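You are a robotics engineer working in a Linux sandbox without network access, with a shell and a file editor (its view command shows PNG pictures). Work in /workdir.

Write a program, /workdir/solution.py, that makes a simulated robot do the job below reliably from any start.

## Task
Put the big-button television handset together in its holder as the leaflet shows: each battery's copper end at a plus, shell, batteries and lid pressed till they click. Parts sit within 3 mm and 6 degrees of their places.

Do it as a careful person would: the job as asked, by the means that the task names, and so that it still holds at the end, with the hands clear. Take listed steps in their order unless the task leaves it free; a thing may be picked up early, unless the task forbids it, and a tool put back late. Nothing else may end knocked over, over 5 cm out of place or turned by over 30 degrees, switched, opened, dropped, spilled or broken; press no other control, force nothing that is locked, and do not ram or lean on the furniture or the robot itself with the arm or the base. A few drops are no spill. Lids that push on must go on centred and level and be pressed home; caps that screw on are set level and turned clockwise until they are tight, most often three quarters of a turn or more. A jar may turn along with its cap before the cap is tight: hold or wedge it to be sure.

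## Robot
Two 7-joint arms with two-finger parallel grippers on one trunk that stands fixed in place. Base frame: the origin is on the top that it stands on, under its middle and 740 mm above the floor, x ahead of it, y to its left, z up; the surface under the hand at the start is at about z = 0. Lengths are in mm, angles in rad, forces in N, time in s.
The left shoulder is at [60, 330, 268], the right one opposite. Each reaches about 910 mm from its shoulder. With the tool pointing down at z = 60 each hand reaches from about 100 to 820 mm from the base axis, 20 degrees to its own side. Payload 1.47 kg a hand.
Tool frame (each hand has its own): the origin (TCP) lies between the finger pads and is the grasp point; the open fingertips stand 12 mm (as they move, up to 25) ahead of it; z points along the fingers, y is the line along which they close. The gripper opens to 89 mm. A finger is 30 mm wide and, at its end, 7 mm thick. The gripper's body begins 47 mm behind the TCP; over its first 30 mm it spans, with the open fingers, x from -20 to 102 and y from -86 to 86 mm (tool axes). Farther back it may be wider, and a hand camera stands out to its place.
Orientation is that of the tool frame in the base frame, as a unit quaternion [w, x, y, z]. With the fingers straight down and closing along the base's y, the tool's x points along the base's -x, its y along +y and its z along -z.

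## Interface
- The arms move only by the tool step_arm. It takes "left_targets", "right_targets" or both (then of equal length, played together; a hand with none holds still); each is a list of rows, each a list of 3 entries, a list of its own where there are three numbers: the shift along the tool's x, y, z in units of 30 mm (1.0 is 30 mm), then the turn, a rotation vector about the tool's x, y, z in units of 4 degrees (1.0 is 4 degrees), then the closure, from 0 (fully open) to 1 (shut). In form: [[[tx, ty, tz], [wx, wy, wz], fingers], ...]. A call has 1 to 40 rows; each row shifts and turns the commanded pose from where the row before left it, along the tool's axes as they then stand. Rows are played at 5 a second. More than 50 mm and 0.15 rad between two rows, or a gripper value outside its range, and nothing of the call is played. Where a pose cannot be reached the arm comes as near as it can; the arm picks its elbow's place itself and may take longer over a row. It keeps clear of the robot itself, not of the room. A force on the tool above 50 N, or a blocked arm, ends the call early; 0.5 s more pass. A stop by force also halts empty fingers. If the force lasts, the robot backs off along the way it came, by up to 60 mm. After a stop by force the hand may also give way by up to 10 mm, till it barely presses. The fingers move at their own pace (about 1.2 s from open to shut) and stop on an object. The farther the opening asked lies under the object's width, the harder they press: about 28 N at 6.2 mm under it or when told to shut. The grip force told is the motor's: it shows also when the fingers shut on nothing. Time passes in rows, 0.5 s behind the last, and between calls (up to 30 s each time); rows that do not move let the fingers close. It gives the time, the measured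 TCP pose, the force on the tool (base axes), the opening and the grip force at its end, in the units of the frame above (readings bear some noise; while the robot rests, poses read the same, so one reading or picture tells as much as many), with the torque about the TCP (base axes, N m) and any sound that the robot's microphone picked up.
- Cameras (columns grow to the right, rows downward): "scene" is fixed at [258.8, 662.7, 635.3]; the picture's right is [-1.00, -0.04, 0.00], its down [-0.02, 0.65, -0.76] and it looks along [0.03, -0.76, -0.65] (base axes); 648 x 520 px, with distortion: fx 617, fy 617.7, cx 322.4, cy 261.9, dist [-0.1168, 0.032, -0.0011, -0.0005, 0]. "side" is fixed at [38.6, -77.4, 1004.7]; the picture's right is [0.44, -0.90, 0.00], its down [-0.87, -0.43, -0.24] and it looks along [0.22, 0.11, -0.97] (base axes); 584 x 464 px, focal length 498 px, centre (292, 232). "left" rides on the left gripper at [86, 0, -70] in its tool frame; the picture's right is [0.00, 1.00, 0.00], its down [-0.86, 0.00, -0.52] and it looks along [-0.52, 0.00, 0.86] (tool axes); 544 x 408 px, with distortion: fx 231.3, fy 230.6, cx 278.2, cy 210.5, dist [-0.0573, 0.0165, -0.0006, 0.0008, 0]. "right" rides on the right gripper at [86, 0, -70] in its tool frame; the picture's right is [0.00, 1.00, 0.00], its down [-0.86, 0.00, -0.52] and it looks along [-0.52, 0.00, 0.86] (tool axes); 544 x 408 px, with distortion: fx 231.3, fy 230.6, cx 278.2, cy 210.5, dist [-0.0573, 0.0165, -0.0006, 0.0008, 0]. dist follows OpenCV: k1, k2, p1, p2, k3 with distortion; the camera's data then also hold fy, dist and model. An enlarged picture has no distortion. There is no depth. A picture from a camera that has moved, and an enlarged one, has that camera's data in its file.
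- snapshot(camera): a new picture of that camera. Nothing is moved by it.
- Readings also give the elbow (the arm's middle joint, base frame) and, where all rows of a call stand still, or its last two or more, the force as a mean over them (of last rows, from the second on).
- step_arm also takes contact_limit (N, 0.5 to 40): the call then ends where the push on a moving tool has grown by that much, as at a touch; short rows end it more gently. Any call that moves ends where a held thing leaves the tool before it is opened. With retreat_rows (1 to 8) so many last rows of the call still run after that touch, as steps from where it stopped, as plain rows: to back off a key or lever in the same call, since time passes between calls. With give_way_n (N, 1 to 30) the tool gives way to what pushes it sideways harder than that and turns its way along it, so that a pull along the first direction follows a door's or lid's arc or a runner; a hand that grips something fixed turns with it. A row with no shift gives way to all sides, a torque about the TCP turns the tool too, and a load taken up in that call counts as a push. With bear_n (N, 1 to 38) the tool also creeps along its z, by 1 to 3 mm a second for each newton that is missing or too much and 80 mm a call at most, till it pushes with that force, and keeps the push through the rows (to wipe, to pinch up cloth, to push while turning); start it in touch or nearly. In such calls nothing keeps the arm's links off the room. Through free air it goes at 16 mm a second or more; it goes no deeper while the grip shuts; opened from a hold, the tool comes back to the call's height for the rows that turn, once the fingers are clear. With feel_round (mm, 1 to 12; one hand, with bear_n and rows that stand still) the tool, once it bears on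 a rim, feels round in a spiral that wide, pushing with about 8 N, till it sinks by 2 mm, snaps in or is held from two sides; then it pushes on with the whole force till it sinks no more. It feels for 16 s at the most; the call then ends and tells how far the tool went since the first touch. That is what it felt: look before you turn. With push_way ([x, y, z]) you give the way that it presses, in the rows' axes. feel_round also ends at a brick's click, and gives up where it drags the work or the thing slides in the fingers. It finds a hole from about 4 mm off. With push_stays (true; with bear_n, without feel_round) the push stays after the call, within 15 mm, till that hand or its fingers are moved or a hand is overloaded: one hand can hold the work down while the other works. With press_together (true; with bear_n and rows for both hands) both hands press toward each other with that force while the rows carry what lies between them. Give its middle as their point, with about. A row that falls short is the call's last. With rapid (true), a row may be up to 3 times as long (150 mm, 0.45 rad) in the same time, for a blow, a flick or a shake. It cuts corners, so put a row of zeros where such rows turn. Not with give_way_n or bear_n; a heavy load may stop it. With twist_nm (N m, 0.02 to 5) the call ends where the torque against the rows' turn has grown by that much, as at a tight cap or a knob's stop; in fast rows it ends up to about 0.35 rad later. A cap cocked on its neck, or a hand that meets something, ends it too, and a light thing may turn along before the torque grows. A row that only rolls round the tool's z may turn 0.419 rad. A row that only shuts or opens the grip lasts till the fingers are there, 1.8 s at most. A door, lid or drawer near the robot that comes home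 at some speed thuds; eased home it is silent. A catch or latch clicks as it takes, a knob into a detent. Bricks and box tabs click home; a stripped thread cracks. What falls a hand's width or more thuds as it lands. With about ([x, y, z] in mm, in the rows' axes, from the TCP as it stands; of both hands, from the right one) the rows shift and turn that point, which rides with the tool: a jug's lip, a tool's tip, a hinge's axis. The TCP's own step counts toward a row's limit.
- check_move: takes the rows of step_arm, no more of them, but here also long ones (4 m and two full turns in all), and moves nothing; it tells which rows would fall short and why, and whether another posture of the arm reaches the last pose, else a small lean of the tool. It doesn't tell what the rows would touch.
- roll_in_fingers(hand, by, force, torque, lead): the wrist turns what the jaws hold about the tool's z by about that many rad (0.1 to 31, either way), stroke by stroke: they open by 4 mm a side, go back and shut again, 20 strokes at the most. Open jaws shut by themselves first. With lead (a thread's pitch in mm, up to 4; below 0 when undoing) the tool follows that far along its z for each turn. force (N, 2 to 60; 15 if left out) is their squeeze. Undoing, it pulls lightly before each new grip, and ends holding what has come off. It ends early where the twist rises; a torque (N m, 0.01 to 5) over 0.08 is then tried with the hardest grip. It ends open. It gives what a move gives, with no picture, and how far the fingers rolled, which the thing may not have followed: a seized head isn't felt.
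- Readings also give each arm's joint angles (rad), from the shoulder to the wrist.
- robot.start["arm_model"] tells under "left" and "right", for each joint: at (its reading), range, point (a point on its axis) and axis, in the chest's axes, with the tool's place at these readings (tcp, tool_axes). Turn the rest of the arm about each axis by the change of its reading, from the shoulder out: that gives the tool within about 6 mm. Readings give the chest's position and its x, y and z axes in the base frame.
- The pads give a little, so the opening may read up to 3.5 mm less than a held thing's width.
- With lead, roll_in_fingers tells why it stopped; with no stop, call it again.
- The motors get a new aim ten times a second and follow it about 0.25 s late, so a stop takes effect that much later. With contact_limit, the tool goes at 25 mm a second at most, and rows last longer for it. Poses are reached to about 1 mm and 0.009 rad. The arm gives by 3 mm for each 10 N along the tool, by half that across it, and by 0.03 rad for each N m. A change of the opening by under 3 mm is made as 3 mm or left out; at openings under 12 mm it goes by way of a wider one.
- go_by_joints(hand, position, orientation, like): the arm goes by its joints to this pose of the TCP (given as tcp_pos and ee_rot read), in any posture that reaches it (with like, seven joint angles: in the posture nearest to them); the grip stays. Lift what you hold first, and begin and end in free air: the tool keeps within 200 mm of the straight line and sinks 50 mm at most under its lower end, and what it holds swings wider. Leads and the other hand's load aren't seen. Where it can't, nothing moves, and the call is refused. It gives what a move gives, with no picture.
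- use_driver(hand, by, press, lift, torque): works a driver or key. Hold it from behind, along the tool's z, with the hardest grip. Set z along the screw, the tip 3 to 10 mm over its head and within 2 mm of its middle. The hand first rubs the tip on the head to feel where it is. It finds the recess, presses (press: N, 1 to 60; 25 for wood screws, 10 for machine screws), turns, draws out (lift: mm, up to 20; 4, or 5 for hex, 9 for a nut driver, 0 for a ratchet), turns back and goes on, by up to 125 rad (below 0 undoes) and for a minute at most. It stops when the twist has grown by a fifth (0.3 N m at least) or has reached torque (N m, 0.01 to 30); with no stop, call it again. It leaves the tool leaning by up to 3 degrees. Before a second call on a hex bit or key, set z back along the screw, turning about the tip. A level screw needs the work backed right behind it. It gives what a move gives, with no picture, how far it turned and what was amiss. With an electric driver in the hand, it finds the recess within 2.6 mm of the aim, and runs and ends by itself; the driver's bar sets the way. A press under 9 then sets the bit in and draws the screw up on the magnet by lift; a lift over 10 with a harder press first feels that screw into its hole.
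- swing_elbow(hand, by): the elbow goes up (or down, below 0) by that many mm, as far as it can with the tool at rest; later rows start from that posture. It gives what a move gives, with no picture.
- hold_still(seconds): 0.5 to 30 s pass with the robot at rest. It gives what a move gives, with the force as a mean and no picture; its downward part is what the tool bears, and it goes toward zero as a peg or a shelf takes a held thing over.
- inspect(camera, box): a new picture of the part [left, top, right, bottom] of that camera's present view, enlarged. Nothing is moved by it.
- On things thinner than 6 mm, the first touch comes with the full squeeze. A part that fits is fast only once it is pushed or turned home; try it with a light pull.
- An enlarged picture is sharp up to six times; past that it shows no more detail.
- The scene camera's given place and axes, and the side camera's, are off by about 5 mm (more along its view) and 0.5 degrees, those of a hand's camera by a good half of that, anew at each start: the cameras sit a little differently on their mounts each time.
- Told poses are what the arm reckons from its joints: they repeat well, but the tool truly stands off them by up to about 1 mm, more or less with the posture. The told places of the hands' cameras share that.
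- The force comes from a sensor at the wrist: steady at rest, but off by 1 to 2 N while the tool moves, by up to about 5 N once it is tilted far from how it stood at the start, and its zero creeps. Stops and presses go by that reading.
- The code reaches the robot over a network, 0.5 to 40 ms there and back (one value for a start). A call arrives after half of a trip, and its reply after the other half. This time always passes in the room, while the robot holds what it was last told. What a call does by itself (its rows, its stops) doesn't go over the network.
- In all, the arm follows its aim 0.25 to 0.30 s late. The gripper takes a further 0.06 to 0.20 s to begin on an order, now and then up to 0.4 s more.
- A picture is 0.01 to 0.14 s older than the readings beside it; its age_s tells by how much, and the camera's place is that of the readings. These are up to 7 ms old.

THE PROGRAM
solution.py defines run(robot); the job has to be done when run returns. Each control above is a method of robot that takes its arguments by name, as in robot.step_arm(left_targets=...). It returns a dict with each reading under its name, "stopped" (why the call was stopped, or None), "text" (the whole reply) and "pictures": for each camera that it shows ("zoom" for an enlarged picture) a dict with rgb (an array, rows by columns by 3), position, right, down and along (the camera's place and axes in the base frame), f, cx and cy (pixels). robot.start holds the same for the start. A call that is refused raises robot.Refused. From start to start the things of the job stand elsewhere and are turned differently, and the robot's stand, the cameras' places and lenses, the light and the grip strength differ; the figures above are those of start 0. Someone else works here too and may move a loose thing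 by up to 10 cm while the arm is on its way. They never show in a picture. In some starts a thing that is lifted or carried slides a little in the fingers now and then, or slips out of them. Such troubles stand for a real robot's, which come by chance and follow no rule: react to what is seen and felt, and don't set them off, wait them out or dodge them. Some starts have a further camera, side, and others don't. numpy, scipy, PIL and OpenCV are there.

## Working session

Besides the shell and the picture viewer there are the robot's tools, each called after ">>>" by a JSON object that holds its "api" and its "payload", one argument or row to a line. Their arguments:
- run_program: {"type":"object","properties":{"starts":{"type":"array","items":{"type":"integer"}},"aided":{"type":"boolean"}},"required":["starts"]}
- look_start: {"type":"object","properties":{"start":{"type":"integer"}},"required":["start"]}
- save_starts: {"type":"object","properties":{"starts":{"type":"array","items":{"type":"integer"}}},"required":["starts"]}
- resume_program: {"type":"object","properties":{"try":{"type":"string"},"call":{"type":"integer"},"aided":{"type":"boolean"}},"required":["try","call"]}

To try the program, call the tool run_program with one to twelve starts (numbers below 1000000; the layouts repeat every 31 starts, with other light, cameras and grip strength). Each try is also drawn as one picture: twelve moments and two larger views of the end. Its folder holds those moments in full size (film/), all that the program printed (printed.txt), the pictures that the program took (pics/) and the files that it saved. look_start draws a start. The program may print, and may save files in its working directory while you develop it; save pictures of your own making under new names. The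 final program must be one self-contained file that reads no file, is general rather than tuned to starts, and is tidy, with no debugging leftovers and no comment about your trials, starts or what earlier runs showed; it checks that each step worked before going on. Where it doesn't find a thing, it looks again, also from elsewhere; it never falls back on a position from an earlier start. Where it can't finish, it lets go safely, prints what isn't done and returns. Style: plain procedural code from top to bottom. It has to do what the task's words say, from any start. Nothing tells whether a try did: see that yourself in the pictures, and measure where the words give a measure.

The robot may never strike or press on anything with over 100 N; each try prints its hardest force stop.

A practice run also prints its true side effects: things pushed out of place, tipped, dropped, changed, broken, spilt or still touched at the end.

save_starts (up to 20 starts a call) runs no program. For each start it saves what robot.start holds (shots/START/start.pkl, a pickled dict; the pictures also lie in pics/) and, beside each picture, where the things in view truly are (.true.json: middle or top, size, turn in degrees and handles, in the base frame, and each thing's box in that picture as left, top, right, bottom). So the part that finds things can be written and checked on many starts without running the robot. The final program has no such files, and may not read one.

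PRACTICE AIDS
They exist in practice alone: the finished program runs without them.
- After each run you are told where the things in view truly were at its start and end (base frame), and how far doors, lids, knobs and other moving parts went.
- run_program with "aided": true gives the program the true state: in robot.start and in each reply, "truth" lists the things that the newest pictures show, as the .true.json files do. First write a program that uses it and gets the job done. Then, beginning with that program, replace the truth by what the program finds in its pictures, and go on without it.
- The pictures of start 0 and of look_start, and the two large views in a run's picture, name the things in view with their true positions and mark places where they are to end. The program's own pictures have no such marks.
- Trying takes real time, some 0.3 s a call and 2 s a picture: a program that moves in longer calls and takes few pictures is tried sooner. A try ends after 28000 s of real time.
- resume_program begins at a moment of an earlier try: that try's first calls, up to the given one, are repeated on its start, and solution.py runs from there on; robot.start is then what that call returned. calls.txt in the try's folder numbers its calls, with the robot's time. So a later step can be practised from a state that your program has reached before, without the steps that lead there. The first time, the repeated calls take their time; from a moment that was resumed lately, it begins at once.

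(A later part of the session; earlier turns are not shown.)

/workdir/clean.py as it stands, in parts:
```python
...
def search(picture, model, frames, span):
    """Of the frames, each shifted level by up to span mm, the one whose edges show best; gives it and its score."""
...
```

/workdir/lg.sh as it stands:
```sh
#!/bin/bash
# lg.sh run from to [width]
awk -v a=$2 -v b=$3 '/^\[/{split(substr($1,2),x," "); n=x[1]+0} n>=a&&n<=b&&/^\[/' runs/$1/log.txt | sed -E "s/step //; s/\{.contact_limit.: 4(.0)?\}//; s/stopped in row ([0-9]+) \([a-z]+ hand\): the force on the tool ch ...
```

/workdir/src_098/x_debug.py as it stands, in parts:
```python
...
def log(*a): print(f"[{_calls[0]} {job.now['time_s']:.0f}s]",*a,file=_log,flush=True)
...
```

>>> {"api": "run_program", "payload": {
  "starts": [240,234,235,233],
  "aided": true
}}

```text
start 240: the program ran to its end; ended at 324 s after 273 calls; force stops 0; side effects: none; picture: runs/100_start240/film.png
truly, at the start (base frame, mm): round button middle [513.0, -188.0, 8.0], turned 78.0 degrees; rocker button middle [305.0, -398.0, 8.0], turned 174.0 degrees; rocker button middle [488.0, -109.0, 8.0], turned -38.0 degrees; big round button middle [373.0, -303.0, 8.0], turned -65.0 degrees; square button middle [355.0, -161.0, 8.0], turned 94.0 degrees; square button middle [361.0, -357.0, 8.0], turned -175.0 degrees; square button middle [318.0, -312.0, 8.0], turned -2.0 degrees; square button middle [446.0, -181.0, 8.0], turned -32.0 degrees; circuit board middle [651.0, -276.0, 17.0], turned -47.0 degrees; handset back shell middle [420.0, -479.0, 10.0], turned -156.0 degrees; copper-ended battery middle [560.0, -654.0, 5.0], turned 128.0 degrees; copper-ended battery middle [745.0, -541.0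, 5.0], turned 141.0 degrees; battery lid middle [717.0, -445.0, 18.0], turned -49.0 degrees; handset front shell middle [562.0, -343.0, 24.0], turned -45.0 degrees; battery rest middle [679.0, -478.0, 9.0], turned -49.0 degrees; ribbed rest middle [651.0, -276.0, 6.0], turned -47.0 degrees
truly, at the end (base frame, mm): round button middle [622.0, -386.0, 19.0], turned 48.0 degrees; rocker button middle [600.0, -362.0, 19.0], turned 135.0 degrees; rocker button middle [582.0, -380.0, 19.0], turned -45.0 degrees; big round button middle [564.0, -344.0, 19.0], turned -47.0 degrees; square button middle [550.0, -312.0, 19.0], turned 45.0 degrees; square button middle [532.0, -330.0, 19.0], turned -135.0 degrees; square button middle [530.0, -293.0, 19.0], turned -44.0 degrees; square button middle [512.0, -311.0, 19.0], turned -45.0 degrees; circuit board middle [563.0, -342.0, 32.0], turned -45.0 degrees; handset back shell middle [563.0, -343.0, 33.0], turned -45.0 degrees; copper-ended battery middle [533.0, -303.0, 37.0], turned 135.0 degrees; copper-ended battery middle [523.0, -313.0, 37.0], turned -45.0 degrees; battery lid middle [528.0, -308.0, 44.0], turned -45.0 degrees
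The handset is put together.

start 234: the program ran to its end; ended at 384 s after 301 calls; force stops 0; side effects: none; picture: runs/100_start234/film.png
truly, at the start (base frame, mm): round button middle [526.0, -213.0, 8.0], turned 22.0 degrees; rocker button middle [353.0, -247.0, 8.0], turned -101.0 degrees; rocker button middle [435.0, -68.0, 8.0], turned -83.0 degrees; big round button middle [431.0, -232.0, 8.0], turned -40.0 degrees; square button middle [432.0, -144.0, 8.0], turned -3.0 degrees; square button middle [426.0, -302.0, 8.0], turned -175.0 degrees; square button middle [324.0, -182.0, 8.0], turned -128.0 degrees; square button middle [548.0, -181.0, 8.0], turned -31.0 degrees; circuit board middle [638.0, -288.0, 17.0], turned -48.0 degrees; handset back shell middle [438.0, -461.0, 10.0], turned 162.0 degrees; copper-ended battery middle [590.0, -513.0, 5.0], turned -134.0 degrees; copper-ended battery middle [695.0, -521.0, 13.0], turned -32.0 degrees; battery lid middle [729.0, -466.0, 18.0], turned -32.0 degrees; handset leaflet middle [712.0, -135.0, 133.0], turned -47.0 degrees; handset front shell middle [562.0, -343.0, 24.0], turned -45.0 degrees; ribbed rest middle [638.0, -288.0, 6.0], turned -48.0 degrees
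truly, at the end (base frame, mm): round button middle [622.0, -387.0, 19.0], turned 44.0 degrees; rocker button middle [599.0, -363.0, 19.0], turned -45.0 degrees; rocker button middle [582.0, -381.0, 19.0], turned -45.0 degrees; big round button middle [564.0, -345.0, 19.0], turned -45.0 degrees; square button middle [550.0, -313.0, 19.0], turned -44.0 degrees; square button middle [533.0, -331.0, 19.0], turned -135.0 degrees; square button middle [531.0, -293.0, 19.0], turned -133.0 degrees; square button middle [513.0, -311.0, 19.0], turned -45.0 degrees; circuit board middle [562.0, -343.0, 32.0], turned -45.0 degrees; handset back shell middle [563.0, -343.0, 33.0], turned -45.0 degrees; copper-ended battery middle [523.0, -314.0, 37.0], turned -45.0 degrees; copper-ended battery middle [533.0, -304.0, 37.0], turned 135.0 degrees; battery lid middle [528.0, -309.0, 43.0], turned -45.0 degrees
251 sits second battery; 262 down second battery; The handset is put together.

start 235: the program ran to its end; ended at 498 s after 380 calls; force stops 1, the hardest at 50 N; side effects: none; picture: runs/100_start235/film.png
truly, at the start (base frame, mm): round button middle [458.0, 24.0, 8.0], turned 145.0 degrees; rocker button middle [290.0, 85.0, 8.0], turned -89.0 degrees; rocker button middle [378.0, 91.0, 8.0], turned -83.0 degrees; big round button middle [287.0, 13.0, 8.0], turned -101.0 degrees; square button middle [435.0, 76.0, 8.0], turned 51.0 degrees; square button middle [155.0, -41.0, 8.0], turned 2.0 degrees; square button middle [324.0, 100.0, 8.0], turned 63.0 degrees; square button middle [391.0, 9.0, 8.0], turned -107.0 degrees; circuit board middle [452.0, -142.0, 17.0], turned -97.0 degrees; handset back shell middle [157.0, -139.0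, 10.0], turned 14.0 degrees; copper-ended battery middle [235.0, -300.0, 13.0], turned 103.0 degrees; copper-ended battery middle [273.0, -418.0, 5.0], turned 104.0 degrees; battery lid middle [330.0, -321.0, 18.0], turned -90.0 degrees; handset leaflet middle [625.0, -111.0, 133.0], turned -92.0 degrees; handset front shell middle [355.0, -140.0, 24.0], turned -90.0 degrees; battery rest middle [280.0, -321.0, 9.0], turned -90.0 degrees
truly, at the end (base frame, mm): round button middle [367.0, -212.0, 19.0], turned 89.0 degrees; rocker button middle [343.0, -179.0, 19.0], turned -90.0 degrees; rocker button middle [368.0, -179.0, 19.0], turned -90.0 degrees; big round button middle [356.0, -141.0, 19.0], turned -89.0 degrees; square button middle [368.0, -109.0, 19.0], turned 0.0 degrees; square button middle [343.0, -109.0, 19.0], turned 0.0 degrees; square button middle [368.0, -81.0, 19.0], turned 0.0 degrees; square button middle [343.0, -81.0, 19.0], turned -90.0 degrees; circuit board middle [356.0, -139.0, 32.0], turned -90.0 degrees; handset back shell middle [356.0, -139.0, 33.0], turned -90.0 degrees; copper-ended battery middle [363.0, -90.0, 37.0], turned 90.0 degrees; copper-ended battery middle [348.0, -90.0, 37.0], turned -90.0 degrees; battery lid middle [356.0, -90.0, 43.0], turned -90.0 degrees; video lead middle [294.0, -505.0, 3.0]; network plug middle [410.0, -623.0, 7.0], turned -90.0 degrees; video plug middle [408.0, -557.0, 6.0], turned -90.0 degrees
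279 down back shell; 340 down second battery; The handset is put together.
380 go ;

start 233: the program ran to its end; ended at 459 s after 344 calls; force stops 0; side effects: none; picture: runs/100_start233/film.png
truly, at the start (base frame, mm): round button middle [457.0, 206.0, 8.0], turned -96.0 degrees; rocker button middle [212.0, 255.0, 8.0], turned 118.0 degrees; rocker button middle [449.0, 375.0, 8.0], turned -12.0 degrees; big round button middle [343.0, 259.0, 8.0], turned -73.0 degrees; square button middle [452.0, 285.0, 8.0], turned -159.0 degrees; square button middle [287.0, 237.0, 8.0], turned 150.0 degrees; square button middle [294.0, 275.0, 8.0], turned -137.0 degrees; square button middle [348.0, 204.0, 8.0], turned -72.0 degrees; circuit board middle [459.0, 58.0, 17.0], turned -91.0 degrees; handset back shell middle [214.0, 70.0, 10.0], turned 99.0 degrees; copper-ended battery middle [288.0, -35.0, 5.0], turned -99.0 degrees; copper-ended battery middle [331.0, -123.0, 13.0], turned -88.0 degrees; battery lid middle [395.0, -120.0, 18.0], turned -88.0 degrees; handset leaflet middle [607.0, 115.0, 133.0], turned -92.0 degrees; router middle [574.0, -238.0, 80.0], turned -90.0 degrees; ribbed rest middle [459.0, 58.0, 6.0], turned -91.0 degrees
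truly, at the end (base frame, mm): round button middle [366.0, -13.0, 19.0], turned -92.0 degrees; rocker button middle [367.0, 20.0, 19.0], turned 89.0 degrees; rocker button middle [342.0, 20.0, 19.0], turned -91.0 degrees; big round button middle [355.0, 58.0, 19.0], turned -93.0 degrees; square button middle [367.0, 90.0, 19.0], turned -180.0 degrees; square button middle [342.0, 90.0, 19.0], turned 90.0 degrees; square button middle [368.0, 118.0, 19.0], turned 180.0 degrees; square button middle [342.0, 118.0, 19.0], turned -90.0 degrees; circuit board middle [354.0, 60.0, 32.0], turned -90.0 degrees; handset back shell middle [355.0, 60.0, 33.0], turned -90.0 degrees; copper-ended battery middle [348.0, 109.0, 37.0], turned -91.0 degrees; copper-ended battery middle [362.0, 109.0, 37.0], turned 90.0 degrees; battery lid middle [355.0, 109.0, 43.0], turned -90.0 degrees
73 down first rocker; 176 loca blue; 243 sits back shell; 255 down back shell; The handset is put together.
344 go ;
```

```bash
cd /workdir; for s in 240 234 235 233; do echo == $s; tail -n +2 runs/100_start$s/turn.txt | python -c "
import sys,re
last={}
for l in sys.stdin:
    for n,c,y in re.findall(r'(rou|big) (\[[^]]*\]) (\[[^]]*\])',l):
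        c=eval(c); y=eval(y)
        if 18<c[2]<20.5 and last.get(n)!=y: print(n,*l.split()[:4],y); last[n]=y
" | sort -s -k1,1 | cut -c1-100; done
```

```text
== 240
big 45 40 step set_opening/let_go/put_in/asse [-46.0, 0]
big 209 220 step bear/press_home/assemble/run/r [-47.0, 0]
rou 99 101 step bear/lower_in/put_in/assemble/ [45.0, 0]
rou 200 208 step creep/lower_in/put_in/assemble [48.0, 0]
== 234
big 41 38 step set_opening/let_go/put_in/asse [-45.0, 0]
big 131 137 step creep/lower_in/put_in/assemble [-44.0, 0]
big 145 153 step creep/lower_in/put_in/assemble [-45.0, 0]
rou 94 92 step set_opening/let_go/put_in/asse [45.0, 0]
rou 189 192 step creep/lower_in/put_in/assemble [44.0, 0]
rou 207 218 step creep/lower_in/put_in/assemble [45.0, 0]
rou 216 230 step bear/press_home/assemble/run/r [44.0, 0]
rou 241 268 step slide/lift/press_home/assemble [45.0, 0]
rou 280 348 step bear/press_home/assemble/run/r [44.0, 0]
rou 291 365 step creep/lower_in/put_in/assemble [45.0, 0]
rou 299 377 step bear/press_home/assemble/run/r [44.0, 0]
== 235
big 63 62 step set_opening/let_go/put_in/asse [-89.0, 0]
rou 119 127 step bear/lower_in/put_in/assemble/ [90.0, 3]
rou 121 129 step set_opening/let_go/put_in/asse [88.0, 0]
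rou 184 204 step creep/lower_in/put_in/assemble [89.0, 0]
rou 187 207 step set_opening/let_go/put_in/asse [88.0, 0]
rou 270 324 step go/set_down/assemble/run [89.0, 0]
== 233
big 56 61 step bear/lower_in/put_in/assemble/ [-90.0, 1]
big 59 64 step set_opening/let_go/put_in/asse [-89.0, 0]
big 271 339 step bear/lower_in/put_in/assemble/ [-93.0, 1]
big 272 340 step set_opening/let_go/put_in/asse [-93.0, 0]
rou 128 147 step set_opening/let_go/put_in/asse [-92.0, 0]
rou 225 253 step creep/lower_in/put_in/assemble [-91.0, 0]
rou 253 302 step creep/touch/settle_shell/set_d [-92.0, 0]
rou 271 339 step bear/lower_in/put_in/assemble/ [-92.0, 1]
rou 272 340 step set_opening/let_go/put_in/asse [-92.0, 0]
```

```bash
cd /workdir; ./lg.sh 100_start235 372 390 260; tail -3 runs/100_start235/calls.txt | cut -c1-300; echo; ./lg.sh 100_start233 341 350 260; ./lg.sh 100_start240 196 210 170;  ./lg.sh 100_start233 266 273 170
```

```text
[372 479s] r go 2 (-49.75,-0.24,100.23 y0.05 t0.2,0.0) F [ 0.5 -0.3 0.2] o 68.8 J0.5,-0.1,0.2 
[373 479s] fit#129 seen_seated LID 0.79 (-48.45,0.09,42.98 y-179.88 t-0.1,-0.0) d (-0.86,-0.32,-0.03 y-0.04 t-0.1,-0.0)
[374 481s] r set_opening/touch 1 (-49.55,-0.34,100.03 y-0.03 t-0.2,0.0) F [ 0.6 -0.3 0.4] o 0.0 J0.5,-0.1,0.2 
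[375 482s] r go 2 (-47.95,0.36,113.13 y-0.03 t-0.2,0.0) F [ 0.5 -0.3 0.4] o 0.0 J0.5,-0.1,0.2 
[376 485s] r creep/touch 15 (-48.55,0.76,72.73 y0.05 t-0.2,-0.0) F [ 0.3 -0.4 1.3] o 0.0 J0.5,-0.0,0.2 TOUCH 14
[377 487s] r bear/press_home 8 (-48.95,1.06,72.33 y0.05 t-0.2,-0.0) F [-3.3 -3.4 12.5] o 0.0 J0.5,-0.0,0.2 {'bear_n': 12} 
[378 489s] r bear/press_home 8 (-48.85,0.86,71.53 y-0.03 t-0.1,0.1) F [-5.7 -6.9 22.2] o 0.0 J0.5,-0.0,0.2 {'bear_n': 22} {'heard': 'snap'}
[379 490s] r slide/lift 4 (-48.55,0.26,92.33 y-0.03 t-0.2,0.0) F [ 0.7 -0.3 0.3] o 0.0 J0.5,-0.1,0.2 
[380 498s] r go 33 (549.36,-196.72,297.73 y-14.73 t0.1,-0.2) F [0.8 0. 0.2] o 0.0 J0.1,-0.9,-1.0 
[380 498s] GO FAILED right (547.55,-200.15,300.03 y-15.03 t-0.0,0.0) at (549.36,-196.72,297.73 y-14.73 t0.1,-0.2) [ 0.1 -0.86 -0.97 2.14 -0.67 1.58 -1.99]
378 489.2 s step_arm
379 490.5 s step_arm
380 497.7 s step_arm

[341 449s] l creep/touch 15 (-48.93,-0.37,72.60 y179.50 t-0.1,0.2) F [-0.4 0.2 0.7] o 0.0 J1.1,-0.0,-0.5 TOUCH 14
[342 451s] l bear/press_home 8 (-48.82,0.43,71.20 y179.33 t-0.1,0.2) F [-5.1 4.1 13.8] o 0.0 J1.1,-0.0,-0.5 {'bear_n': 12} {'heard': 'snap'}
[343 452s] l slide/lift 4 (-49.32,0.43,96.40 y179.50 t-0.1,0.2) F [-0.2 -0.1 0.1] o 0.0 J1.1,-0.1,-0.5 
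[344 459s] l go 32 (-624.99,-204.08,298.80 y-164.49 t0.1,-0.5) F [-0.5 0. 0.2] o 0.0 J0.4,-1.3,-0.9 
[344 459s] GO FAILED left (-626.58,-199.42,300.10 y-165.02 t-0.0,0.0) at (-624.99,-204.08,298.80 y-164.49 t0.1,-0.5) [ 0.44 -1.33 -0.9 2.11 -0.98 1.97 -1.69]
[196 200s] r set_opening/holding 1 (-4.53,-196.84,28.19 y-111.12 t0.3,0.3) F [-0.3 -0.3 0.6] o 55.9 J-0.2,0.1,-0.2 
[197 205s] r go 19 (-1.24,-0.55,69.39 y-0.06 t0.0,0.1) F [ 0. -0.1 -0.8] o 55.9 J-0.1,0.3,0.1 
[199 205s] fit#92 sits_well BACK 0.93 (-1.41,-0.60,41.35 y-0.10 t0.0,0.1) d (-0.16,-0.11,-0.06 y-0.04 t0.1,0.0)
[199 205s] slid [np.float64(0.48), np.float64(0.35), np.float64(0.26), np.float64(0.2)]
[200 208s] r creep/lower_in 10 (-0.75,-0.33,52.59 y-0.06 t0.0,0.1) F [ 0.5 -0.3 -0.5] o 55.9 J-0.1,0.4,0.1 TOUCH 10
[201 209s] r set_opening/let_go 1 (-0.75,-0.33,52.59 y-0.06 t0.0,0.1) F [ 0.1 -0.2 -0.3] o 64.0 J-0.1,0.4,0.1 
[202 210s] r slide/lift 4 (-1.10,-0.54,82.49 y-0.06 t0.0,0.1) F [ 0.2 -0.1 -0.5] o 64.0 J-0.1,0.3,0.1 
[203 211s] r go 2 (-0.89,-0.62,86.49 y-0.06 t0.0,0.1) F [-0.1 -0.2 -0.6] o 80.1 J-0.1,0.3,0.1 
[205 211s] fit#93 seen_seated BACK 0.96 (-0.15,-0.90,23.39 y-0.16 t-0.1,0.0) d (0.75,-0.06,0.39 y-0.17 t-0.1,0.0)
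[206 214s] r set_opening/touch 1 (-0.46,-0.90,86.19 y-0.06 t0.0,0.1) F [-0.2 -0.2 -0.5] o 0.0 J-0.1,0.3,0.1 
[207 215s] r go 3 (-0.25,-1.67,111.09 y-0.06 t0.0,0.1) F [-0.2 0. -0.1] o 0.0 J-0.1,0.3,0.1 
[208 218s] r creep/touch 15 (0.25,-0.90,68.69 y-0.06 t0.0,0.1) F [-0.4 -0.2 0.5] o 0.0 J-0.1,0.3,0.1 TOUCH 15
[209 220s] r bear/press_home 8 (1.66,0.80,68.49 y-0.06 t-0.1,0.3) F [-2.8 -0.2 12. ] o 0.0 J-0.1,0.3,0.1 {'bear_n': 12} 
[210 222s] r bear/press_home 8 (1.59,0.31,66.99 y-0.06 t-0.1,0.3) F [-8.6 -0.2 22. ] o 0.0 J-0.1,0.3,0.1 {'bear_n': 22} {'heard': 'snap'}
[266 326s] l go 27 (-1.32,1.22,69.90 y179.98 t0.1,-0.1) F [-0.1 -0.1 -0.4] o 55.9 J1.4,0.1,-0.7 
[268 326s] fit#108 sits_well BACK 0.78 (-2.23,1.63,41.22 y0.04 t0.0,0.1) d (-1.54,0.37,-0.02 y0.05 t-0.0,-0.0)
[268 326s] slid [np.float64(0.34), np.float64(0.24), np.float64(0.13), 0.0]
[269 328s] l creep/lower_in 10 (-1.02,0.62,55.70 y179.98 t0.2,0.0) F [-0.2 0.1 0.8] o 55.9 J1.4,0.1,-0.6 TOUCH 9
[270 330s] l bear/lower_in 5 (-0.12,1.32,55.40 y179.98 t0.1,0.1) F [-1.2 1. 6.1] o 55.9 J1.4,0.1,-0.6 {'bear_n': 6} 
[271 339s] l bear/lower_in 5 (1.87,-1.98,53.40 y179.33 t0.2,-0.5) F [0.8 0.4 1. ] o 55.9 J1.4,0.1,-0.6 {'bear_n': 6, 'feel_round': 3} stopped in row 5 (left hand): it san
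[272 340s] l set_opening/let_go 1 (1.87,-1.98,53.30 y179.33 t0.2,-0.5) F [0. 0. 0.3] o 64.0 J1.4,0.1,-0.6 
[273 342s] l slide/lift 4 (2.17,-1.28,82.80 y179.33 t0.1,-0.6) F [-0.1 0.1 0.2] o 64.0 J1.4,0.0,-0.6 
```

View /workdir/runs/100_start235/film.png

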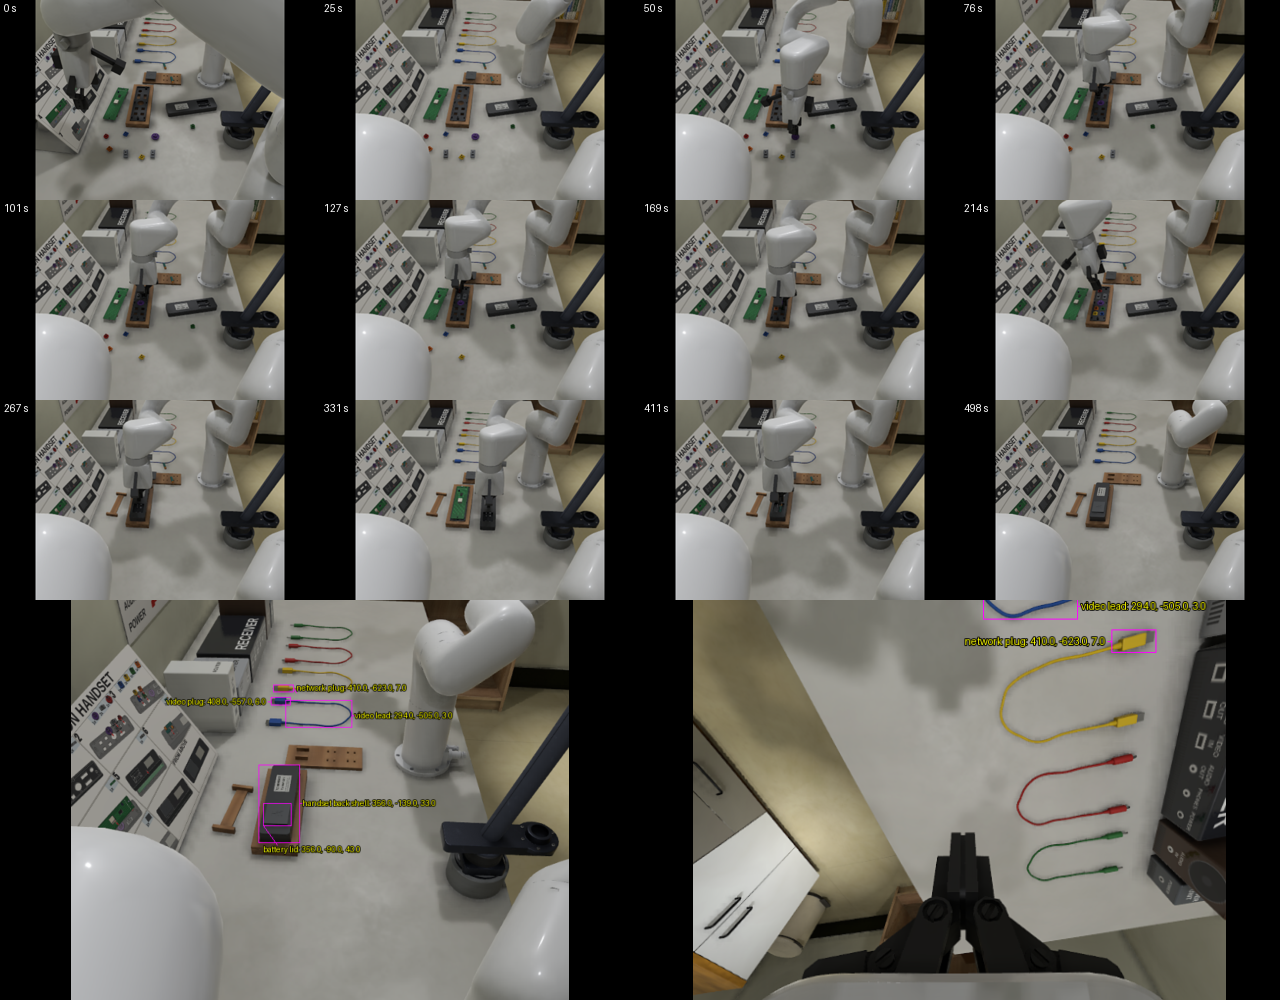

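```bash
cd /workdir; grep -n -i "stopped" runs/100_start235/log.txt | grep -v "force on the tool changed" | cut -c1-330; ./lg.sh 100_start235 246 282 200
```

```text
186:[172 191s] step r set_opening/let_go 1 (-57.74,13.16,48.63 y-0.03 t-0.2,0.0) F [ 0.2 -0.2  0.1] o 9.5 J0.6,0.1,0.1  stopped in row 1 (right hand): the force on the tool passed its limit at 50 N (the readings are from after the stop) 
[247 272s] fit#101 identify* BACK 0.92 (-3.79,0.35,22.60 y0.11 t-0.2,0.2) d (-1.12,-15.45,22.57 y-179.65 t-0.2,0.2)
[249 277s] r go 3 (-3.04,21.34,189.83 y-89.67 t-14.8,0.1) F [ 0. -0.7 0.1] o 88.4 J0.4,-0.1,0.1 
[250 277s] fit#102 identify* BACK 0.86 (-4.10,0.18,22.36 y0.16 t-0.1,0.1) d (-0.31,-0.17,-0.25 y0.05 t0.1,-0.1)
[251 283s] r set_opening/touch 1 (-3.04,21.64,189.73 y-89.67 t-14.9,0.1) F [ 0. -0.6 0.2] o 0.0 J0.4,-0.1,0.1 
[252 286s] r go 15 (-4.35,-0.36,109.53 y0.14 t0.1,-0.1) F [0.4 0. 0.5] o 0.0 J0.6,-0.2,0.0 
[253 290s] r creep/touch 15 (-4.75,0.34,67.43 y0.14 t0.1,-0.1) F [-0.1 -0.2 1.1] o 0.0 J0.6,-0.1,0.0 TOUCH 15
[254 292s] r bear/press_home 8 (-5.15,0.94,67.23 y0.14 t0.1,-0.1) F [-2.5 -3.3 12.4] o 0.0 J0.6,-0.1,0.0 {'bear_n': 12} 
[255 294s] r bear/press_home 8 (-5.15,1.04,67.13 y0.14 t0.0,-0.2) F [-6.6 -5.8 22.3] o 0.0 J0.5,-0.1,0.0 {'bear_n': 22} 
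[256 296s] r bear/press_home 8 (-5.25,1.04,67.03 y0.14 t0.0,-0.2) F [-10.7 -8.8 33.1] o 0.0 J0.5,-0.1,0.0 {'bear_n': 32} 
[257 298s] r slide/lift 4 (-4.55,-0.06,84.13 y0.14 t0.1,-0.1) F [ 0.4 -0.3 0. ] o 0.0 J0.5,-0.1,0.0 
[259 302s] r go 16 (-4.42,59.64,221.23 y-89.90 t-14.8,0.1) F [-0.2 -1. 0. ] o 88.7 J0.4,-0.0,0.1 
[261 302s] fit#103 identify* BACK 0.87 (-4.05,0.67,22.37 y0.19 t-0.2,0.3) d (-1.12,-15.20,22.34 y-179.78 t-0.2,0.3)
[263 307s] r go 3 (-4.44,21.54,189.23 y-89.77 t-14.8,0.2) F [-0.1 -1. 0.1] o 88.7 J0.4,-0.1,0.1 
[264 307s] fit#104 identify* BACK 0.86 (-4.15,0.51,22.36 y0.17 t-0.1,0.2) d (-0.10,-0.17,-0.01 y-0.01 t0.1,-0.1)
[265 307s] ==== plan back shell right 0 (0, 0, 0) TRAIL (-4.15,0.51,22.36 y0.17 t-0.1,0.2)
[266 314s] r go 15 (-4.25,-0.06,105.83 y0.46 t0.3,0.0) F [ 0.4 -0.2 0.3] o 76.0 J0.5,-0.2,0.0 
[267 318s] r creep/grasp 18 (-4.55,1.04,48.53 y-0.03 t0.3,-0.0) F [0.6 0. 0.2] o 70.0 J0.5,-0.0,0.0 
[268 320s] r set_opening/holding 1 (-4.45,0.84,48.73 y-0.03 t0.3,-0.0) F [ 0.6 -0.1 0.4] o 56.0 J0.5,-0.0,0.0 
[269 321s] r set_opening/holding 1 (-4.55,0.84,48.73 y-0.03 t0.3,-0.0) F [ 0.3 -0.2 0.4] o 56.0 J0.5,-0.0,0.0 
[270 324s] r go 10 (-20.60,-109.85,40.13 y0.38 t-0.2,0.1) F [ 0.4 -0.1 -0.2] o 56.0 J0.7,-0.2,0.2 
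[271 324s] r set_opening/holding 1 (-20.70,-109.65,40.33 y0.38 t-0.2,0.1) F [ 0.4 -0.3 0. ] o 56.0 J0.7,-0.2,0.2 
[272 327s] r creep/set_down 11 (-21.40,-109.15,26.23 y0.38 t-0.1,0.1) F [ 0.1 -0.2 0.4] o 56.0 J0.7,-0.1,0.2 TOUCH 10
[273 328s] r set_opening/let_go 1 (-20.30,-110.15,26.43 y0.38 t-0.1,0.1) F [ 0.5 -0.2 0.1] o 64.1 J0.7,-0.1,0.2 
[274 329s] r slide/lift 4 (-20.50,-110.15,56.33 y0.38 t-0.1,0.1) F [ 0.6 -0.2 0.2] o 64.1 J0.7,-0.3,0.2 
[275 331s] r set_opening/touch 1 (-20.50,-110.15,56.33 y0.38 t-0.1,0.1) F [ 0.7 -0.3 0. ] o 0.0 J0.7,-0.3,0.2 
[276 333s] r go 7 (2.25,0.34,104.63 y-0.03 t0.1,-0.1) F [ 0.3 -0.2 0.2] o 0.0 J0.5,-0.2,0.0 
[277 336s] r creep/touch 15 (2.15,0.44,61.93 y-0.03 t0.1,-0.1) F [ 0.2 -0.2 0.7] o 0.0 J0.5,-0.1,0.0 TOUCH 15
[278 340s] r settle_shell/set_down 13 (2.15,0.44,61.93 y-0.03 t0.1,-0.1) F [-1.3 -1.4 5.7] o 0.0 J0.5,-0.1,0.0 {'bear_n': 6} 
[279 341s] r slide/lift 4 (2.75,-0.06,89.33 y-0.03 t0.1,-0.1) F [0.4 0.1 0.2] o 0.0 J0.5,-0.1,0.0 
[280 341s] ==== plan back shell right 0 (0, 0, 0) (-20.85,-109.15,0.00 y0.17 t0.0,0.0)
[281 343s] r go 2 (-1.05,1.14,86.93 y-0.19 t0.1,-0.1) F [ 0.2 -0.3 0.3] o 59.9 J0.5,-0.1,0.0 
```

```bash
cd /workdir; ./lg.sh 100_start235 160 177 230; echo; ./lg.sh 100_start235 226 246 170; grep -l "passed its limit" runs/0[89]*/log.txt runs/10*/log.txt 2>/dev/null
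```

```text
[160 176s] r go 2 (-30.36,-12.25,80.13 y-0.03 t0.1,-0.2) F [0. 0.1 0. ] o 31.7 J0.6,-0.1,0.0 
[161 176s] fit#70 seen_seated SQUARE 0.89 (-30.87,-11.90,11.14 y-89.88 t-0.0,0.0) d (-0.05,-0.39,0.14 y0.12 t-0.0,0.0)
[162 176s] ==== plan yellow button right 180 (0, 0, 0) (-240.22,-31.14,0.03 y-116.62 t-0.0,-0.0)
[163 179s] r go 10 (-240.56,-31.35,70.23 y63.37 t-0.3,0.1) F [0. 0.1 0.2] o 27.5 J0.8,0.3,0.2 
[164 179s] fit#71 locate SQUARE 0.91 (-239.79,-30.88,0.05 y-116.64 t0.0,-0.0) d (-0.43,0.27,0.02 y-0.02 t0.0,-0.0)
[165 182s] r creep/grasp 13 (-239.06,-30.65,35.13 y63.37 t0.1,-0.1) F [0. 0.3 0.3] o 21.6 J0.8,0.4,0.2 
[166 184s] r set_opening/holding 1 (-239.06,-30.65,35.13 y63.37 t0.1,-0.1) F [0. 0.1 0.5] o 7.9 J0.8,0.4,0.2 
[167 187s] r go 12 (-57.64,12.96,57.23 y-0.03 t-0.1,0.1) F [0.2 0.1 0.2] o 7.9 J0.6,0.1,0.1 
[168 187s] fit#72 sits_well SQUARE 0.81 (-58.32,13.26,22.15 y179.98 t-0.1,-0.0) d (0.25,-0.24,0.00 y0.01 t-0.0,0.0)
[168 187s] slid [np.float64(0.46), np.float64(0.5), np.float64(0.57), np.float64(0.28)]
[169 187s] fit#73 measure_base shell 0.76 (-0.23,0.43,0.01 y0.02 t-0.0,0.0) d (0.25,-0.13,0.00 y0.03 t-0.0,0.0)
[169 187s] fit#74 measure_base shell 0.76 (-0.23,0.43,0.01 y0.02 t-0.0,0.0) d (-0.25,-0.13,0.00 y0.03 t-0.0,0.0)
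[170 188s] r creep/lower_in 5 (-57.84,13.46,51.23 y-0.03 t-0.1,0.1) F [ 0. -0.3 0.5] o 7.9 J0.6,0.1,0.1 TOUCH 5
[171 190s] r bear/lower_in 5 (-57.84,13.36,48.73 y-0.03 t-0.2,0.0) F [-0.5 -0.4 0.5] o 7.6 J0.6,0.1,0.1 {'bear_n': 6} 
[172 191s] r set_opening/let_go 1 (-57.74,13.16,48.63 y-0.03 t-0.2,0.0) F [ 0.2 -0.2 0.1] o 9.5 J0.6,0.1,0.1 stopped in row 1 (right hand): the force on the tool passed its limit at 50 N (the readings are from after the stop) 
[173 192s] r slide/lift 4 (-58.04,13.46,79.23 y0.14 t-0.2,-0.0) F [ 0.1 0. -0.1] o 15.7 J0.6,0.0,0.1 
[174 193s] r go 2 (-58.14,13.36,81.13 y0.14 t-0.2,-0.0) F [0.2 0. 0.2] o 31.7 J0.6,0.0,0.1 
[175 193s] fit#75 seen_seated SQUARE 0.89 (-58.83,13.06,10.96 y179.96 t-0.0,0.1) d (0.59,-0.16,-0.05 y-0.06 t-0.0,0.1)
[176 193s] ==== plan blue button right 180 (0, 0, 0) (-148.96,35.82,0.04 y162.40 t0.0,0.0)
[177 195s] r go 5 (-149.03,35.71,69.93 y-17.85 t0.3,0.1) F [ 0.4 -0.2 0.3] o 27.5 J0.7,0.3,0.1 

[226 241s] r creep/grasp 13 (-1.84,-197.76,28.43 y104.22 t0.2,0.1) F [ 0.4 -0.1 0.2] o 70.0 J1.1,-0.4,-0.0 
[227 243s] r set_opening/holding 1 (-1.84,-197.76,28.53 y104.45 t0.2,0.1) F [ 0.1 -0.2 0.3] o 56.0 J1.1,-0.4,-0.0 
[228 248s] r go 19 (-0.65,0.54,69.33 y0.30 t0.1,0.2) F [ 0.4 0. -0.4] o 56.0 J0.6,-0.1,0.0 
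[230 248s] fit#99 sits_well BACK 0.94 (-1.75,0.80,40.80 y0.24 t-0.1,0.2) d (-0.98,0.15,-0.03 y-0.05 t-0.0,-0.0)
[230 248s] slid [np.float64(0.48), np.float64(0.24), np.float64(0.25), np.float64(0.21)]
[231 250s] r creep/lower_in 10 (-1.55,0.24,52.63 y0.30 t0.1,0.2) F [ 0.2 -0.1 0.7] o 56.0 J0.6,-0.0,0.0 TOUCH 10
[232 252s] r set_opening/let_go 1 (-1.55,0.24,52.63 y0.30 t0.1,0.2) F [0.2 0. 0.3] o 64.4 J0.6,-0.0,0.0 
[233 253s] r slide/lift 4 (-1.05,0.04,82.73 y0.30 t0.1,0.2) F [ 0.4 0.1 -0.1] o 64.4 J0.6,-0.1,0.0 
[234 254s] r go 2 (0.05,0.94,87.03 y0.30 t0.2,0.2) F [0.2 0. 0.2] o 80.5 J0.6,-0.1,0.0 
[236 254s] fit#100 seen_seated BACK 0.97 (-1.75,0.57,23.45 y0.36 t-0.0,-0.0) d (-1.18,0.22,0.45 y0.37 t-0.0,-0.0)
[237 256s] r set_opening/touch 1 (-0.05,0.24,86.53 y-0.03 t0.1,0.2) F [ 0.5 -0.1 0. ] o 0.0 J0.6,-0.1,0.0 
[238 257s] r go 3 (-1.85,1.04,111.33 y0.38 t0.2,-0.3) F [ 0.3 -0.2 0. ] o 0.0 J0.6,-0.2,0.0 
[239 260s] r creep/touch 15 (-2.05,0.84,68.73 y0.38 t0.1,0.1) F [ 0.1 -0.1 0.7] o 0.0 J0.6,-0.1,0.0 TOUCH 15
[240 263s] r bear/press_home 8 (-2.55,1.24,68.33 y0.38 t-0.0,0.0) F [-4.7 -3.2 13. ] o 0.0 J0.6,-0.1,0.0 {'bear_n': 12} 
[241 265s] r bear/press_home 8 (-3.15,2.34,67.03 y0.38 t0.1,0.2) F [-4.4 -3.3 21.7] o 0.0 J0.6,-0.1,0.0 {'bear_n': 22} 
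[242 267s] r bear/press_home 8 (-3.25,2.44,66.93 y0.38 t0.1,0.2) F [-8.3 -5.9 32.2] o 0.0 J0.6,-0.1,0.0 {'bear_n': 32} 
[243 268s] r slide/lift 4 (-2.05,0.74,84.53 y0.30 t0.1,0.1) F [0.4 0.1 0.2] o 0.0 J0.6,-0.1,0.0 
[245 272s] r go 16 (-1.92,59.84,221.23 y-90.24 t-14.9,0.1) F [-0.1 -0.9 0.1] o 88.4 J0.4,-0.0,0.0 
runs/094_start17/log.txt
runs/100_start235/log.txt
```

```bash
cd /workdir; cat > st2.py <<'E'
import glob,re,numpy as np
num=r'(-?[\d.]+)'
P=re.compile(r'\(%s,%s,%s y%s t%s,%s\)'%((num,)*6))
out={}
for f in sorted(glob.glob('runs/0[6-9]*/log.txt')+glob.glob('runs/1*/log.txt')):
    cur=None
    for l in open(f):
        m=re.search(r'fit#\d+ sits_well (\w+) ([\d.]+)',l)
        ps=[tuple(map(float,p)) for p in P.findall(l)]
        if m: cur=dict(f=f,name=m[1],share=float(m[2]),at=ps[0],d=ps[1],bear=0,feel=0,n=l.split()[0]); continue
        if cur is None: continue
        if 'creep/lower_in' in l and 'first' not in cur: cur['first']=ps[0]
        if 'bear/lower_in' in l: cur['bear']+=1; cur['feel']+='feel_round' in l
        if 'set_down' in l: cur['down']=1; out.setdefault(cur['name'],[]).append(cur); cur=None; continue
        if 'set_opening/let_go' in l: cur['rel']=ps[0]; cur['stop']='stopped' in l
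        m=re.search(r'fit#\d+ (seen_seated|shows_seated) (\w+) ([\d.]+)',l)
        if m: cur['seen']=ps[1]; cur['sshare']=float(m[3]); cur['seenat']=ps[0]; out.setdefault(cur['name'],[]).append(cur); cur=None
for k in('BACK','BOARD','LID','BATTERY'):
    R=[c for c in out[k] if c['share']>0.4]
    A=np.array([(c['d'][0],c['d'][1],c['seen'][0],c['seen'][1]) for c in R if 'seen' in c and not c['feel'] and c['sshare']>0.5])
    print(k,len(R),'mean',A.mean(0).round(2),'sd',A.std(0).round(2),'corr x %.2f y %.2f'%(np.corrcoef(A[:,0],A[:,2])[0,1],np.corrcoef(A[:,1],A[:,3])[0,1]),'slope %.2f'%np.polyfit(A[:,0],A[:,2],1)[0])
    for lo,hi in((0,0.4),(0.4,0.8),(0.8,1.2),(1.2,2)):
        S=[c for c in R if lo<=abs(c['d'][0])<hi]; print('   |dx|',lo,hi,len(S),'bear',sum(c['bear']>0 for c in S),'feel',sum(c['feel']>0 for c in S))
z=np.array([c['rel'][2] for k in('SQUARE','ROUND') for c in out[k] if 'rel' in c]); print(len(z),np.percentile(z,[0,1,5,25,50,75,95,100]).round(2))
print([(c['f'][5:-8],c['n'],c['name'],c['rel'][2]) for k in out for c in out[k] if c.get('stop')])
E
python st2.py; grep -n "def tip_length" -A4 src/*.py
```

```text
BACK 69 mean [-0.1   0.    0.42  0.13] sd [0.65 0.28 0.64 0.37] corr x 0.62 y 0.31 slope 0.62
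   |dx| 0 0.4 36 bear 18 feel 12
   |dx| 0.4 0.8 8 bear 2 feel 2
   |dx| 0.8 1.2 10 bear 2 feel 1
   |dx| 1.2 2 10 bear 5 feel 5
BOARD 59 mean [-0.02 -0.09 -0.05  0.1 ] sd [0.39 0.36 0.43 0.43] corr x 0.54 y 0.56 slope 0.60
   |dx| 0 0.4 44 bear 1 feel 1
   |dx| 0.4 0.8 11 bear 0 feel 0
   |dx| 0.8 1.2 4 bear 1 feel 0
   |dx| 1.2 2 0 bear 0 feel 0
LID 60 mean [-0.06 -0.1  -0.57 -0.31] sd [0.37 0.2  0.73 0.47] corr x -0.28 y 0.33 slope -0.56
   |dx| 0 0.4 41 bear 10 feel 5
   |dx| 0.4 0.8 16 bear 6 feel 3
   |dx| 0.8 1.2 2 bear 1 feel 0
   |dx| 1.2 2 1 bear 1 feel 1
BATTERY 98 mean [-0.17 -0.05 -0.52  0.01] sd [0.54 0.47 0.61 0.41] corr x 0.42 y 0.19 slope 0.47
   |dx| 0 0.4 42 bear 1 feel 1
   |dx| 0.4 0.8 35 bear 0 feel 0
   |dx| 0.8 1.2 17 bear 1 feel 1
   |dx| 1.2 2 4 bear 1 feel 0
301 [43.89 47.61 48.04 48.41 48.74 49.03 49.6  50.5 ]
[('100_start235', '[168', 'SQUARE', 48.63)]
src/c_camera.py:9:def tip_length(opening):
src/c_camera.py-10-    """How far the fingertips stand ahead of the TCP."""
src/c_camera.py-11-    return np.interp(opening, (27, 45, 62, 89), (25.3, 23.4, 20.6, 12.2))
src/c_camera.py-12-
src/c_camera.py-13-
```

```bash
cd /workdir; cat >> st2.py <<'E'
print()
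for c in out['BACK']:
    if 'seen' in c and c['share']>0.6 and c['f'][5:8]>='075':
        print(c['f'][5:-8].replace('_start',' '),'b%d f%d'%(c['bear'],c['feel']),'d %5.2f %5.2f %5.2f'%(c['d'][0],c['d'][1],c['d'][3]),'at %5.2f %5.2f %5.2f'%(c['at'][0],c['at'][1],c['at'][3]),'1st %5.2f %5.2f %5.1f y%4.0f'%c['first'][:4],'mv %5.2f %5.2f %5.1f'%tuple(np.subtract(c['rel'],c['first'])[:3]),'seen %5.2f %5.2f %5.1f'%c['seenat'][:3])
E
python st2.py | sed -n '/^$/,$p'
```

```text
079 174 b1 f0 d  0.19 -0.54  0.05 at -0.67 -0.04 -0.23 1st -1.49  1.03  54.1 y  -0 mv  0.00  0.00  -1.6 seen  0.04  0.73  23.6
079 175 b0 f0 d -0.15 -0.15  0.03 at  1.32  0.11 -0.16 1st  1.04  1.04  53.6 y  -0 mv -0.10  0.00   0.0 seen  0.85  0.62  23.4
079 176 b1 f0 d -0.12 -0.45  0.11 at  0.47 -0.96  0.29 1st  0.24 -0.11  55.4 y   0 mv -0.30  0.70  -2.3 seen  0.62  0.19  23.4
079 177 b0 f0 d -0.30 -0.17  0.11 at -0.39  0.04  0.07 1st  0.07  0.68  52.1 y 180 mv -0.21 -0.35  -1.7 seen  0.18  0.20  23.5
079 178 b0 f0 d -0.88 -0.14  0.04 at -0.53 -0.81 -0.42 1st  0.32  0.35  53.2 y   0 mv -0.49 -0.92  -2.0 seen  0.39 -0.18  23.5
079 179 b0 f0 d -1.19 -0.13  0.03 at -1.63 -0.70  0.45 1st -1.25 -0.38  53.5 y   0 mv -0.10  0.10   0.0 seen -1.91 -0.54  23.3
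079 179 b1 f0 d  0.93  0.04 -0.12 at  1.13 -0.26  0.30 1st -0.35  0.31  54.4 y   0 mv -0.30  0.40  -1.8 seen  0.32  0.42  23.4
079 180 b0 f0 d -0.85  0.35  0.10 at -0.72  0.69 -0.02 1st  0.01  0.90  52.3 y  -0 mv  0.00  0.00  -0.1 seen  0.03  0.88  23.5
079 181 b0 f0 d -1.46  0.14  0.06 at -1.68 -0.23  0.04 1st  0.02 -0.01  53.5 y 180 mv  0.00 -0.10  -0.1 seen -1.38 -0.22  23.5
079 182 b0 f0 d  0.03 -0.13  0.02 at  0.37  0.53 -0.34 1st  0.01  0.90  53.3 y   0 mv  0.00  0.00   0.0 seen  0.86  0.61  23.4
079 183 b0 f0 d  0.40  0.02 -0.11 at  2.24  0.32  0.03 1st  0.56  0.84  53.8 y   0 mv  0.00 -0.10  -0.1 seen  1.80  0.66  23.4
086 171 b0 f0 d -1.56 -0.13 -0.04 at -3.19  0.44 -0.42 1st  0.46  0.43  53.8 y-180 mv  0.00  0.20   0.5 seen -1.26 -0.07  23.5
086 177 b0 f0 d -0.10 -0.41 -0.01 at -0.31  0.81 -0.01 1st -0.13  0.01  52.8 y 180 mv  0.00  0.00   0.0 seen  0.15 -0.46  23.5
086 182 b0 f0 d -0.03  0.03  0.13 at  0.08  0.27  0.08 1st  0.25  0.30  52.8 y  -0 mv  0.00  0.00   0.0 seen  0.91  0.13  23.4
086 192 b0 f0 d -1.20  0.22 -0.02 at -2.26  0.11  0.10 1st -0.05  0.31  53.1 y   0 mv -1.20 -0.20   1.2 seen  0.21  0.44  23.3
086 207 b2 f1 d -0.02  0.31  0.01 at -0.55  1.27  0.02 1st  0.75  1.16  55.6 y-180 mv -0.20 -0.60  -3.1 seen -0.65  1.26  23.5
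086 208 b1 f0 d -0.07  0.02  0.16 at  0.70  0.41  0.45 1st  0.70  1.23  54.6 y-180 mv  0.42 -0.42  -2.3 seen  0.59  0.81  23.4
086 215 b0 f0 d -0.51  0.65  0.08 at -1.74  0.66  0.05 1st -0.20  0.06  52.1 y  -0 mv  0.00 -0.10   0.0 seen -0.28  0.72  23.4
086 216 b2 f1 d -1.43 -0.11 -0.09 at -2.52  0.10  0.04 1st -0.73  1.71  55.1 y-180 mv  1.30 -1.20  -4.5 seen -0.17  0.68  22.8
089 186 b0 f0 d -0.46 -0.03  0.00 at  0.96  1.16 -0.14 1st  1.17  1.19  52.6 y   0 mv  0.10  0.00   0.0 seen  1.39  0.84  23.5
089 208 b0 f0 d -0.08  0.06  0.07 at  0.37  0.24  0.10 1st  1.07  0.13  51.8 y-180 mv  0.00  0.00   0.0 seen  0.46  0.38  23.4
089 217 b1 f0 d  0.15 -0.13  0.06 at -0.40  1.40 -0.04 1st -0.77  0.12  54.8 y  -0 mv  0.00  0.30  -1.9 seen  0.12  0.35  23.4
089 218 b0 f0 d  0.04 -0.31 -0.06 at -1.00  1.88  0.02 1st -0.48  1.79  52.1 y  -0 mv  0.10 -0.30  -0.5 seen -0.71  1.53  23.2
094 22 b0 f0 d -0.18  0.38  0.02 at  0.38  1.13  0.02 1st  1.23  0.57  53.3 y   0 mv  0.00  0.00  -0.1 seen  1.32  0.91  23.4
094 8 b0 f0 d  0.17 -0.03  0.02 at  0.22  0.52  0.36 1st  0.80  0.25  52.7 y-180 mv -0.40 -0.50  -1.8 seen  0.20  0.41  23.6
096 226 b2 f1 d -1.46 -0.26  0.03 at -1.53  0.43  0.31 1st -0.51  0.65  55.2 y-180 mv  4.71 -2.28  -2.1 seen  1.25 -0.99  23.5
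096 227 b2 f1 d -1.58  0.54 -0.02 at -0.81  2.06  0.03 1st  0.94  1.37  55.2 y 180 mv -0.30 -3.00  -2.0 seen -0.67  0.07  23.5
099 240 b0 f0 d -1.02  0.02 -0.04 at -0.20 -0.06 -0.16 1st  1.34  0.11  52.6 y  -0 mv  0.00  0.00  -0.1 seen  0.58 -0.34  23.4
099 242 b0 f0 d  0.23  0.13 -0.06 at  0.72 -0.04 -0.16 1st  0.95  1.00  52.8 y  -0 mv  0.30 -0.60  -1.2 seen  1.18  0.33  23.4
100 233 b2 f1 d -1.54  0.37  0.05 at -2.23  1.63  0.04 1st -1.02  0.62  55.7 y 180 mv  2.89 -2.60  -2.4 seen  0.48 -0.97  23.4
100 234 b0 f0 d  0.26 -0.27  0.01 at  0.29 -0.11 -0.39 1st  0.14 -0.04  53.4 y  -0 mv -0.43 -0.43  -1.3 seen  1.26 -0.76  23.2
100 235 b0 f0 d -0.98  0.15 -0.05 at -1.75  0.80  0.24 1st -1.55  0.24  52.6 y   0 mv  0.00  0.00   0.0 seen -1.75  0.57  23.4
100 235 b1 f0 d  0.18  0.19  0.06 at -0.37  0.55 -0.13 1st -0.75  0.44  54.4 y  -0 mv -0.20  0.10  -1.8 seen  0.16  0.67  23.5
100 240 b0 f0 d -0.16 -0.11 -0.04 at -1.41 -0.60 -0.10 1st -0.75 -0.33  52.6 y  -0 mv  0.00  0.00   0.0 seen -0.15 -0.90  23.4
```

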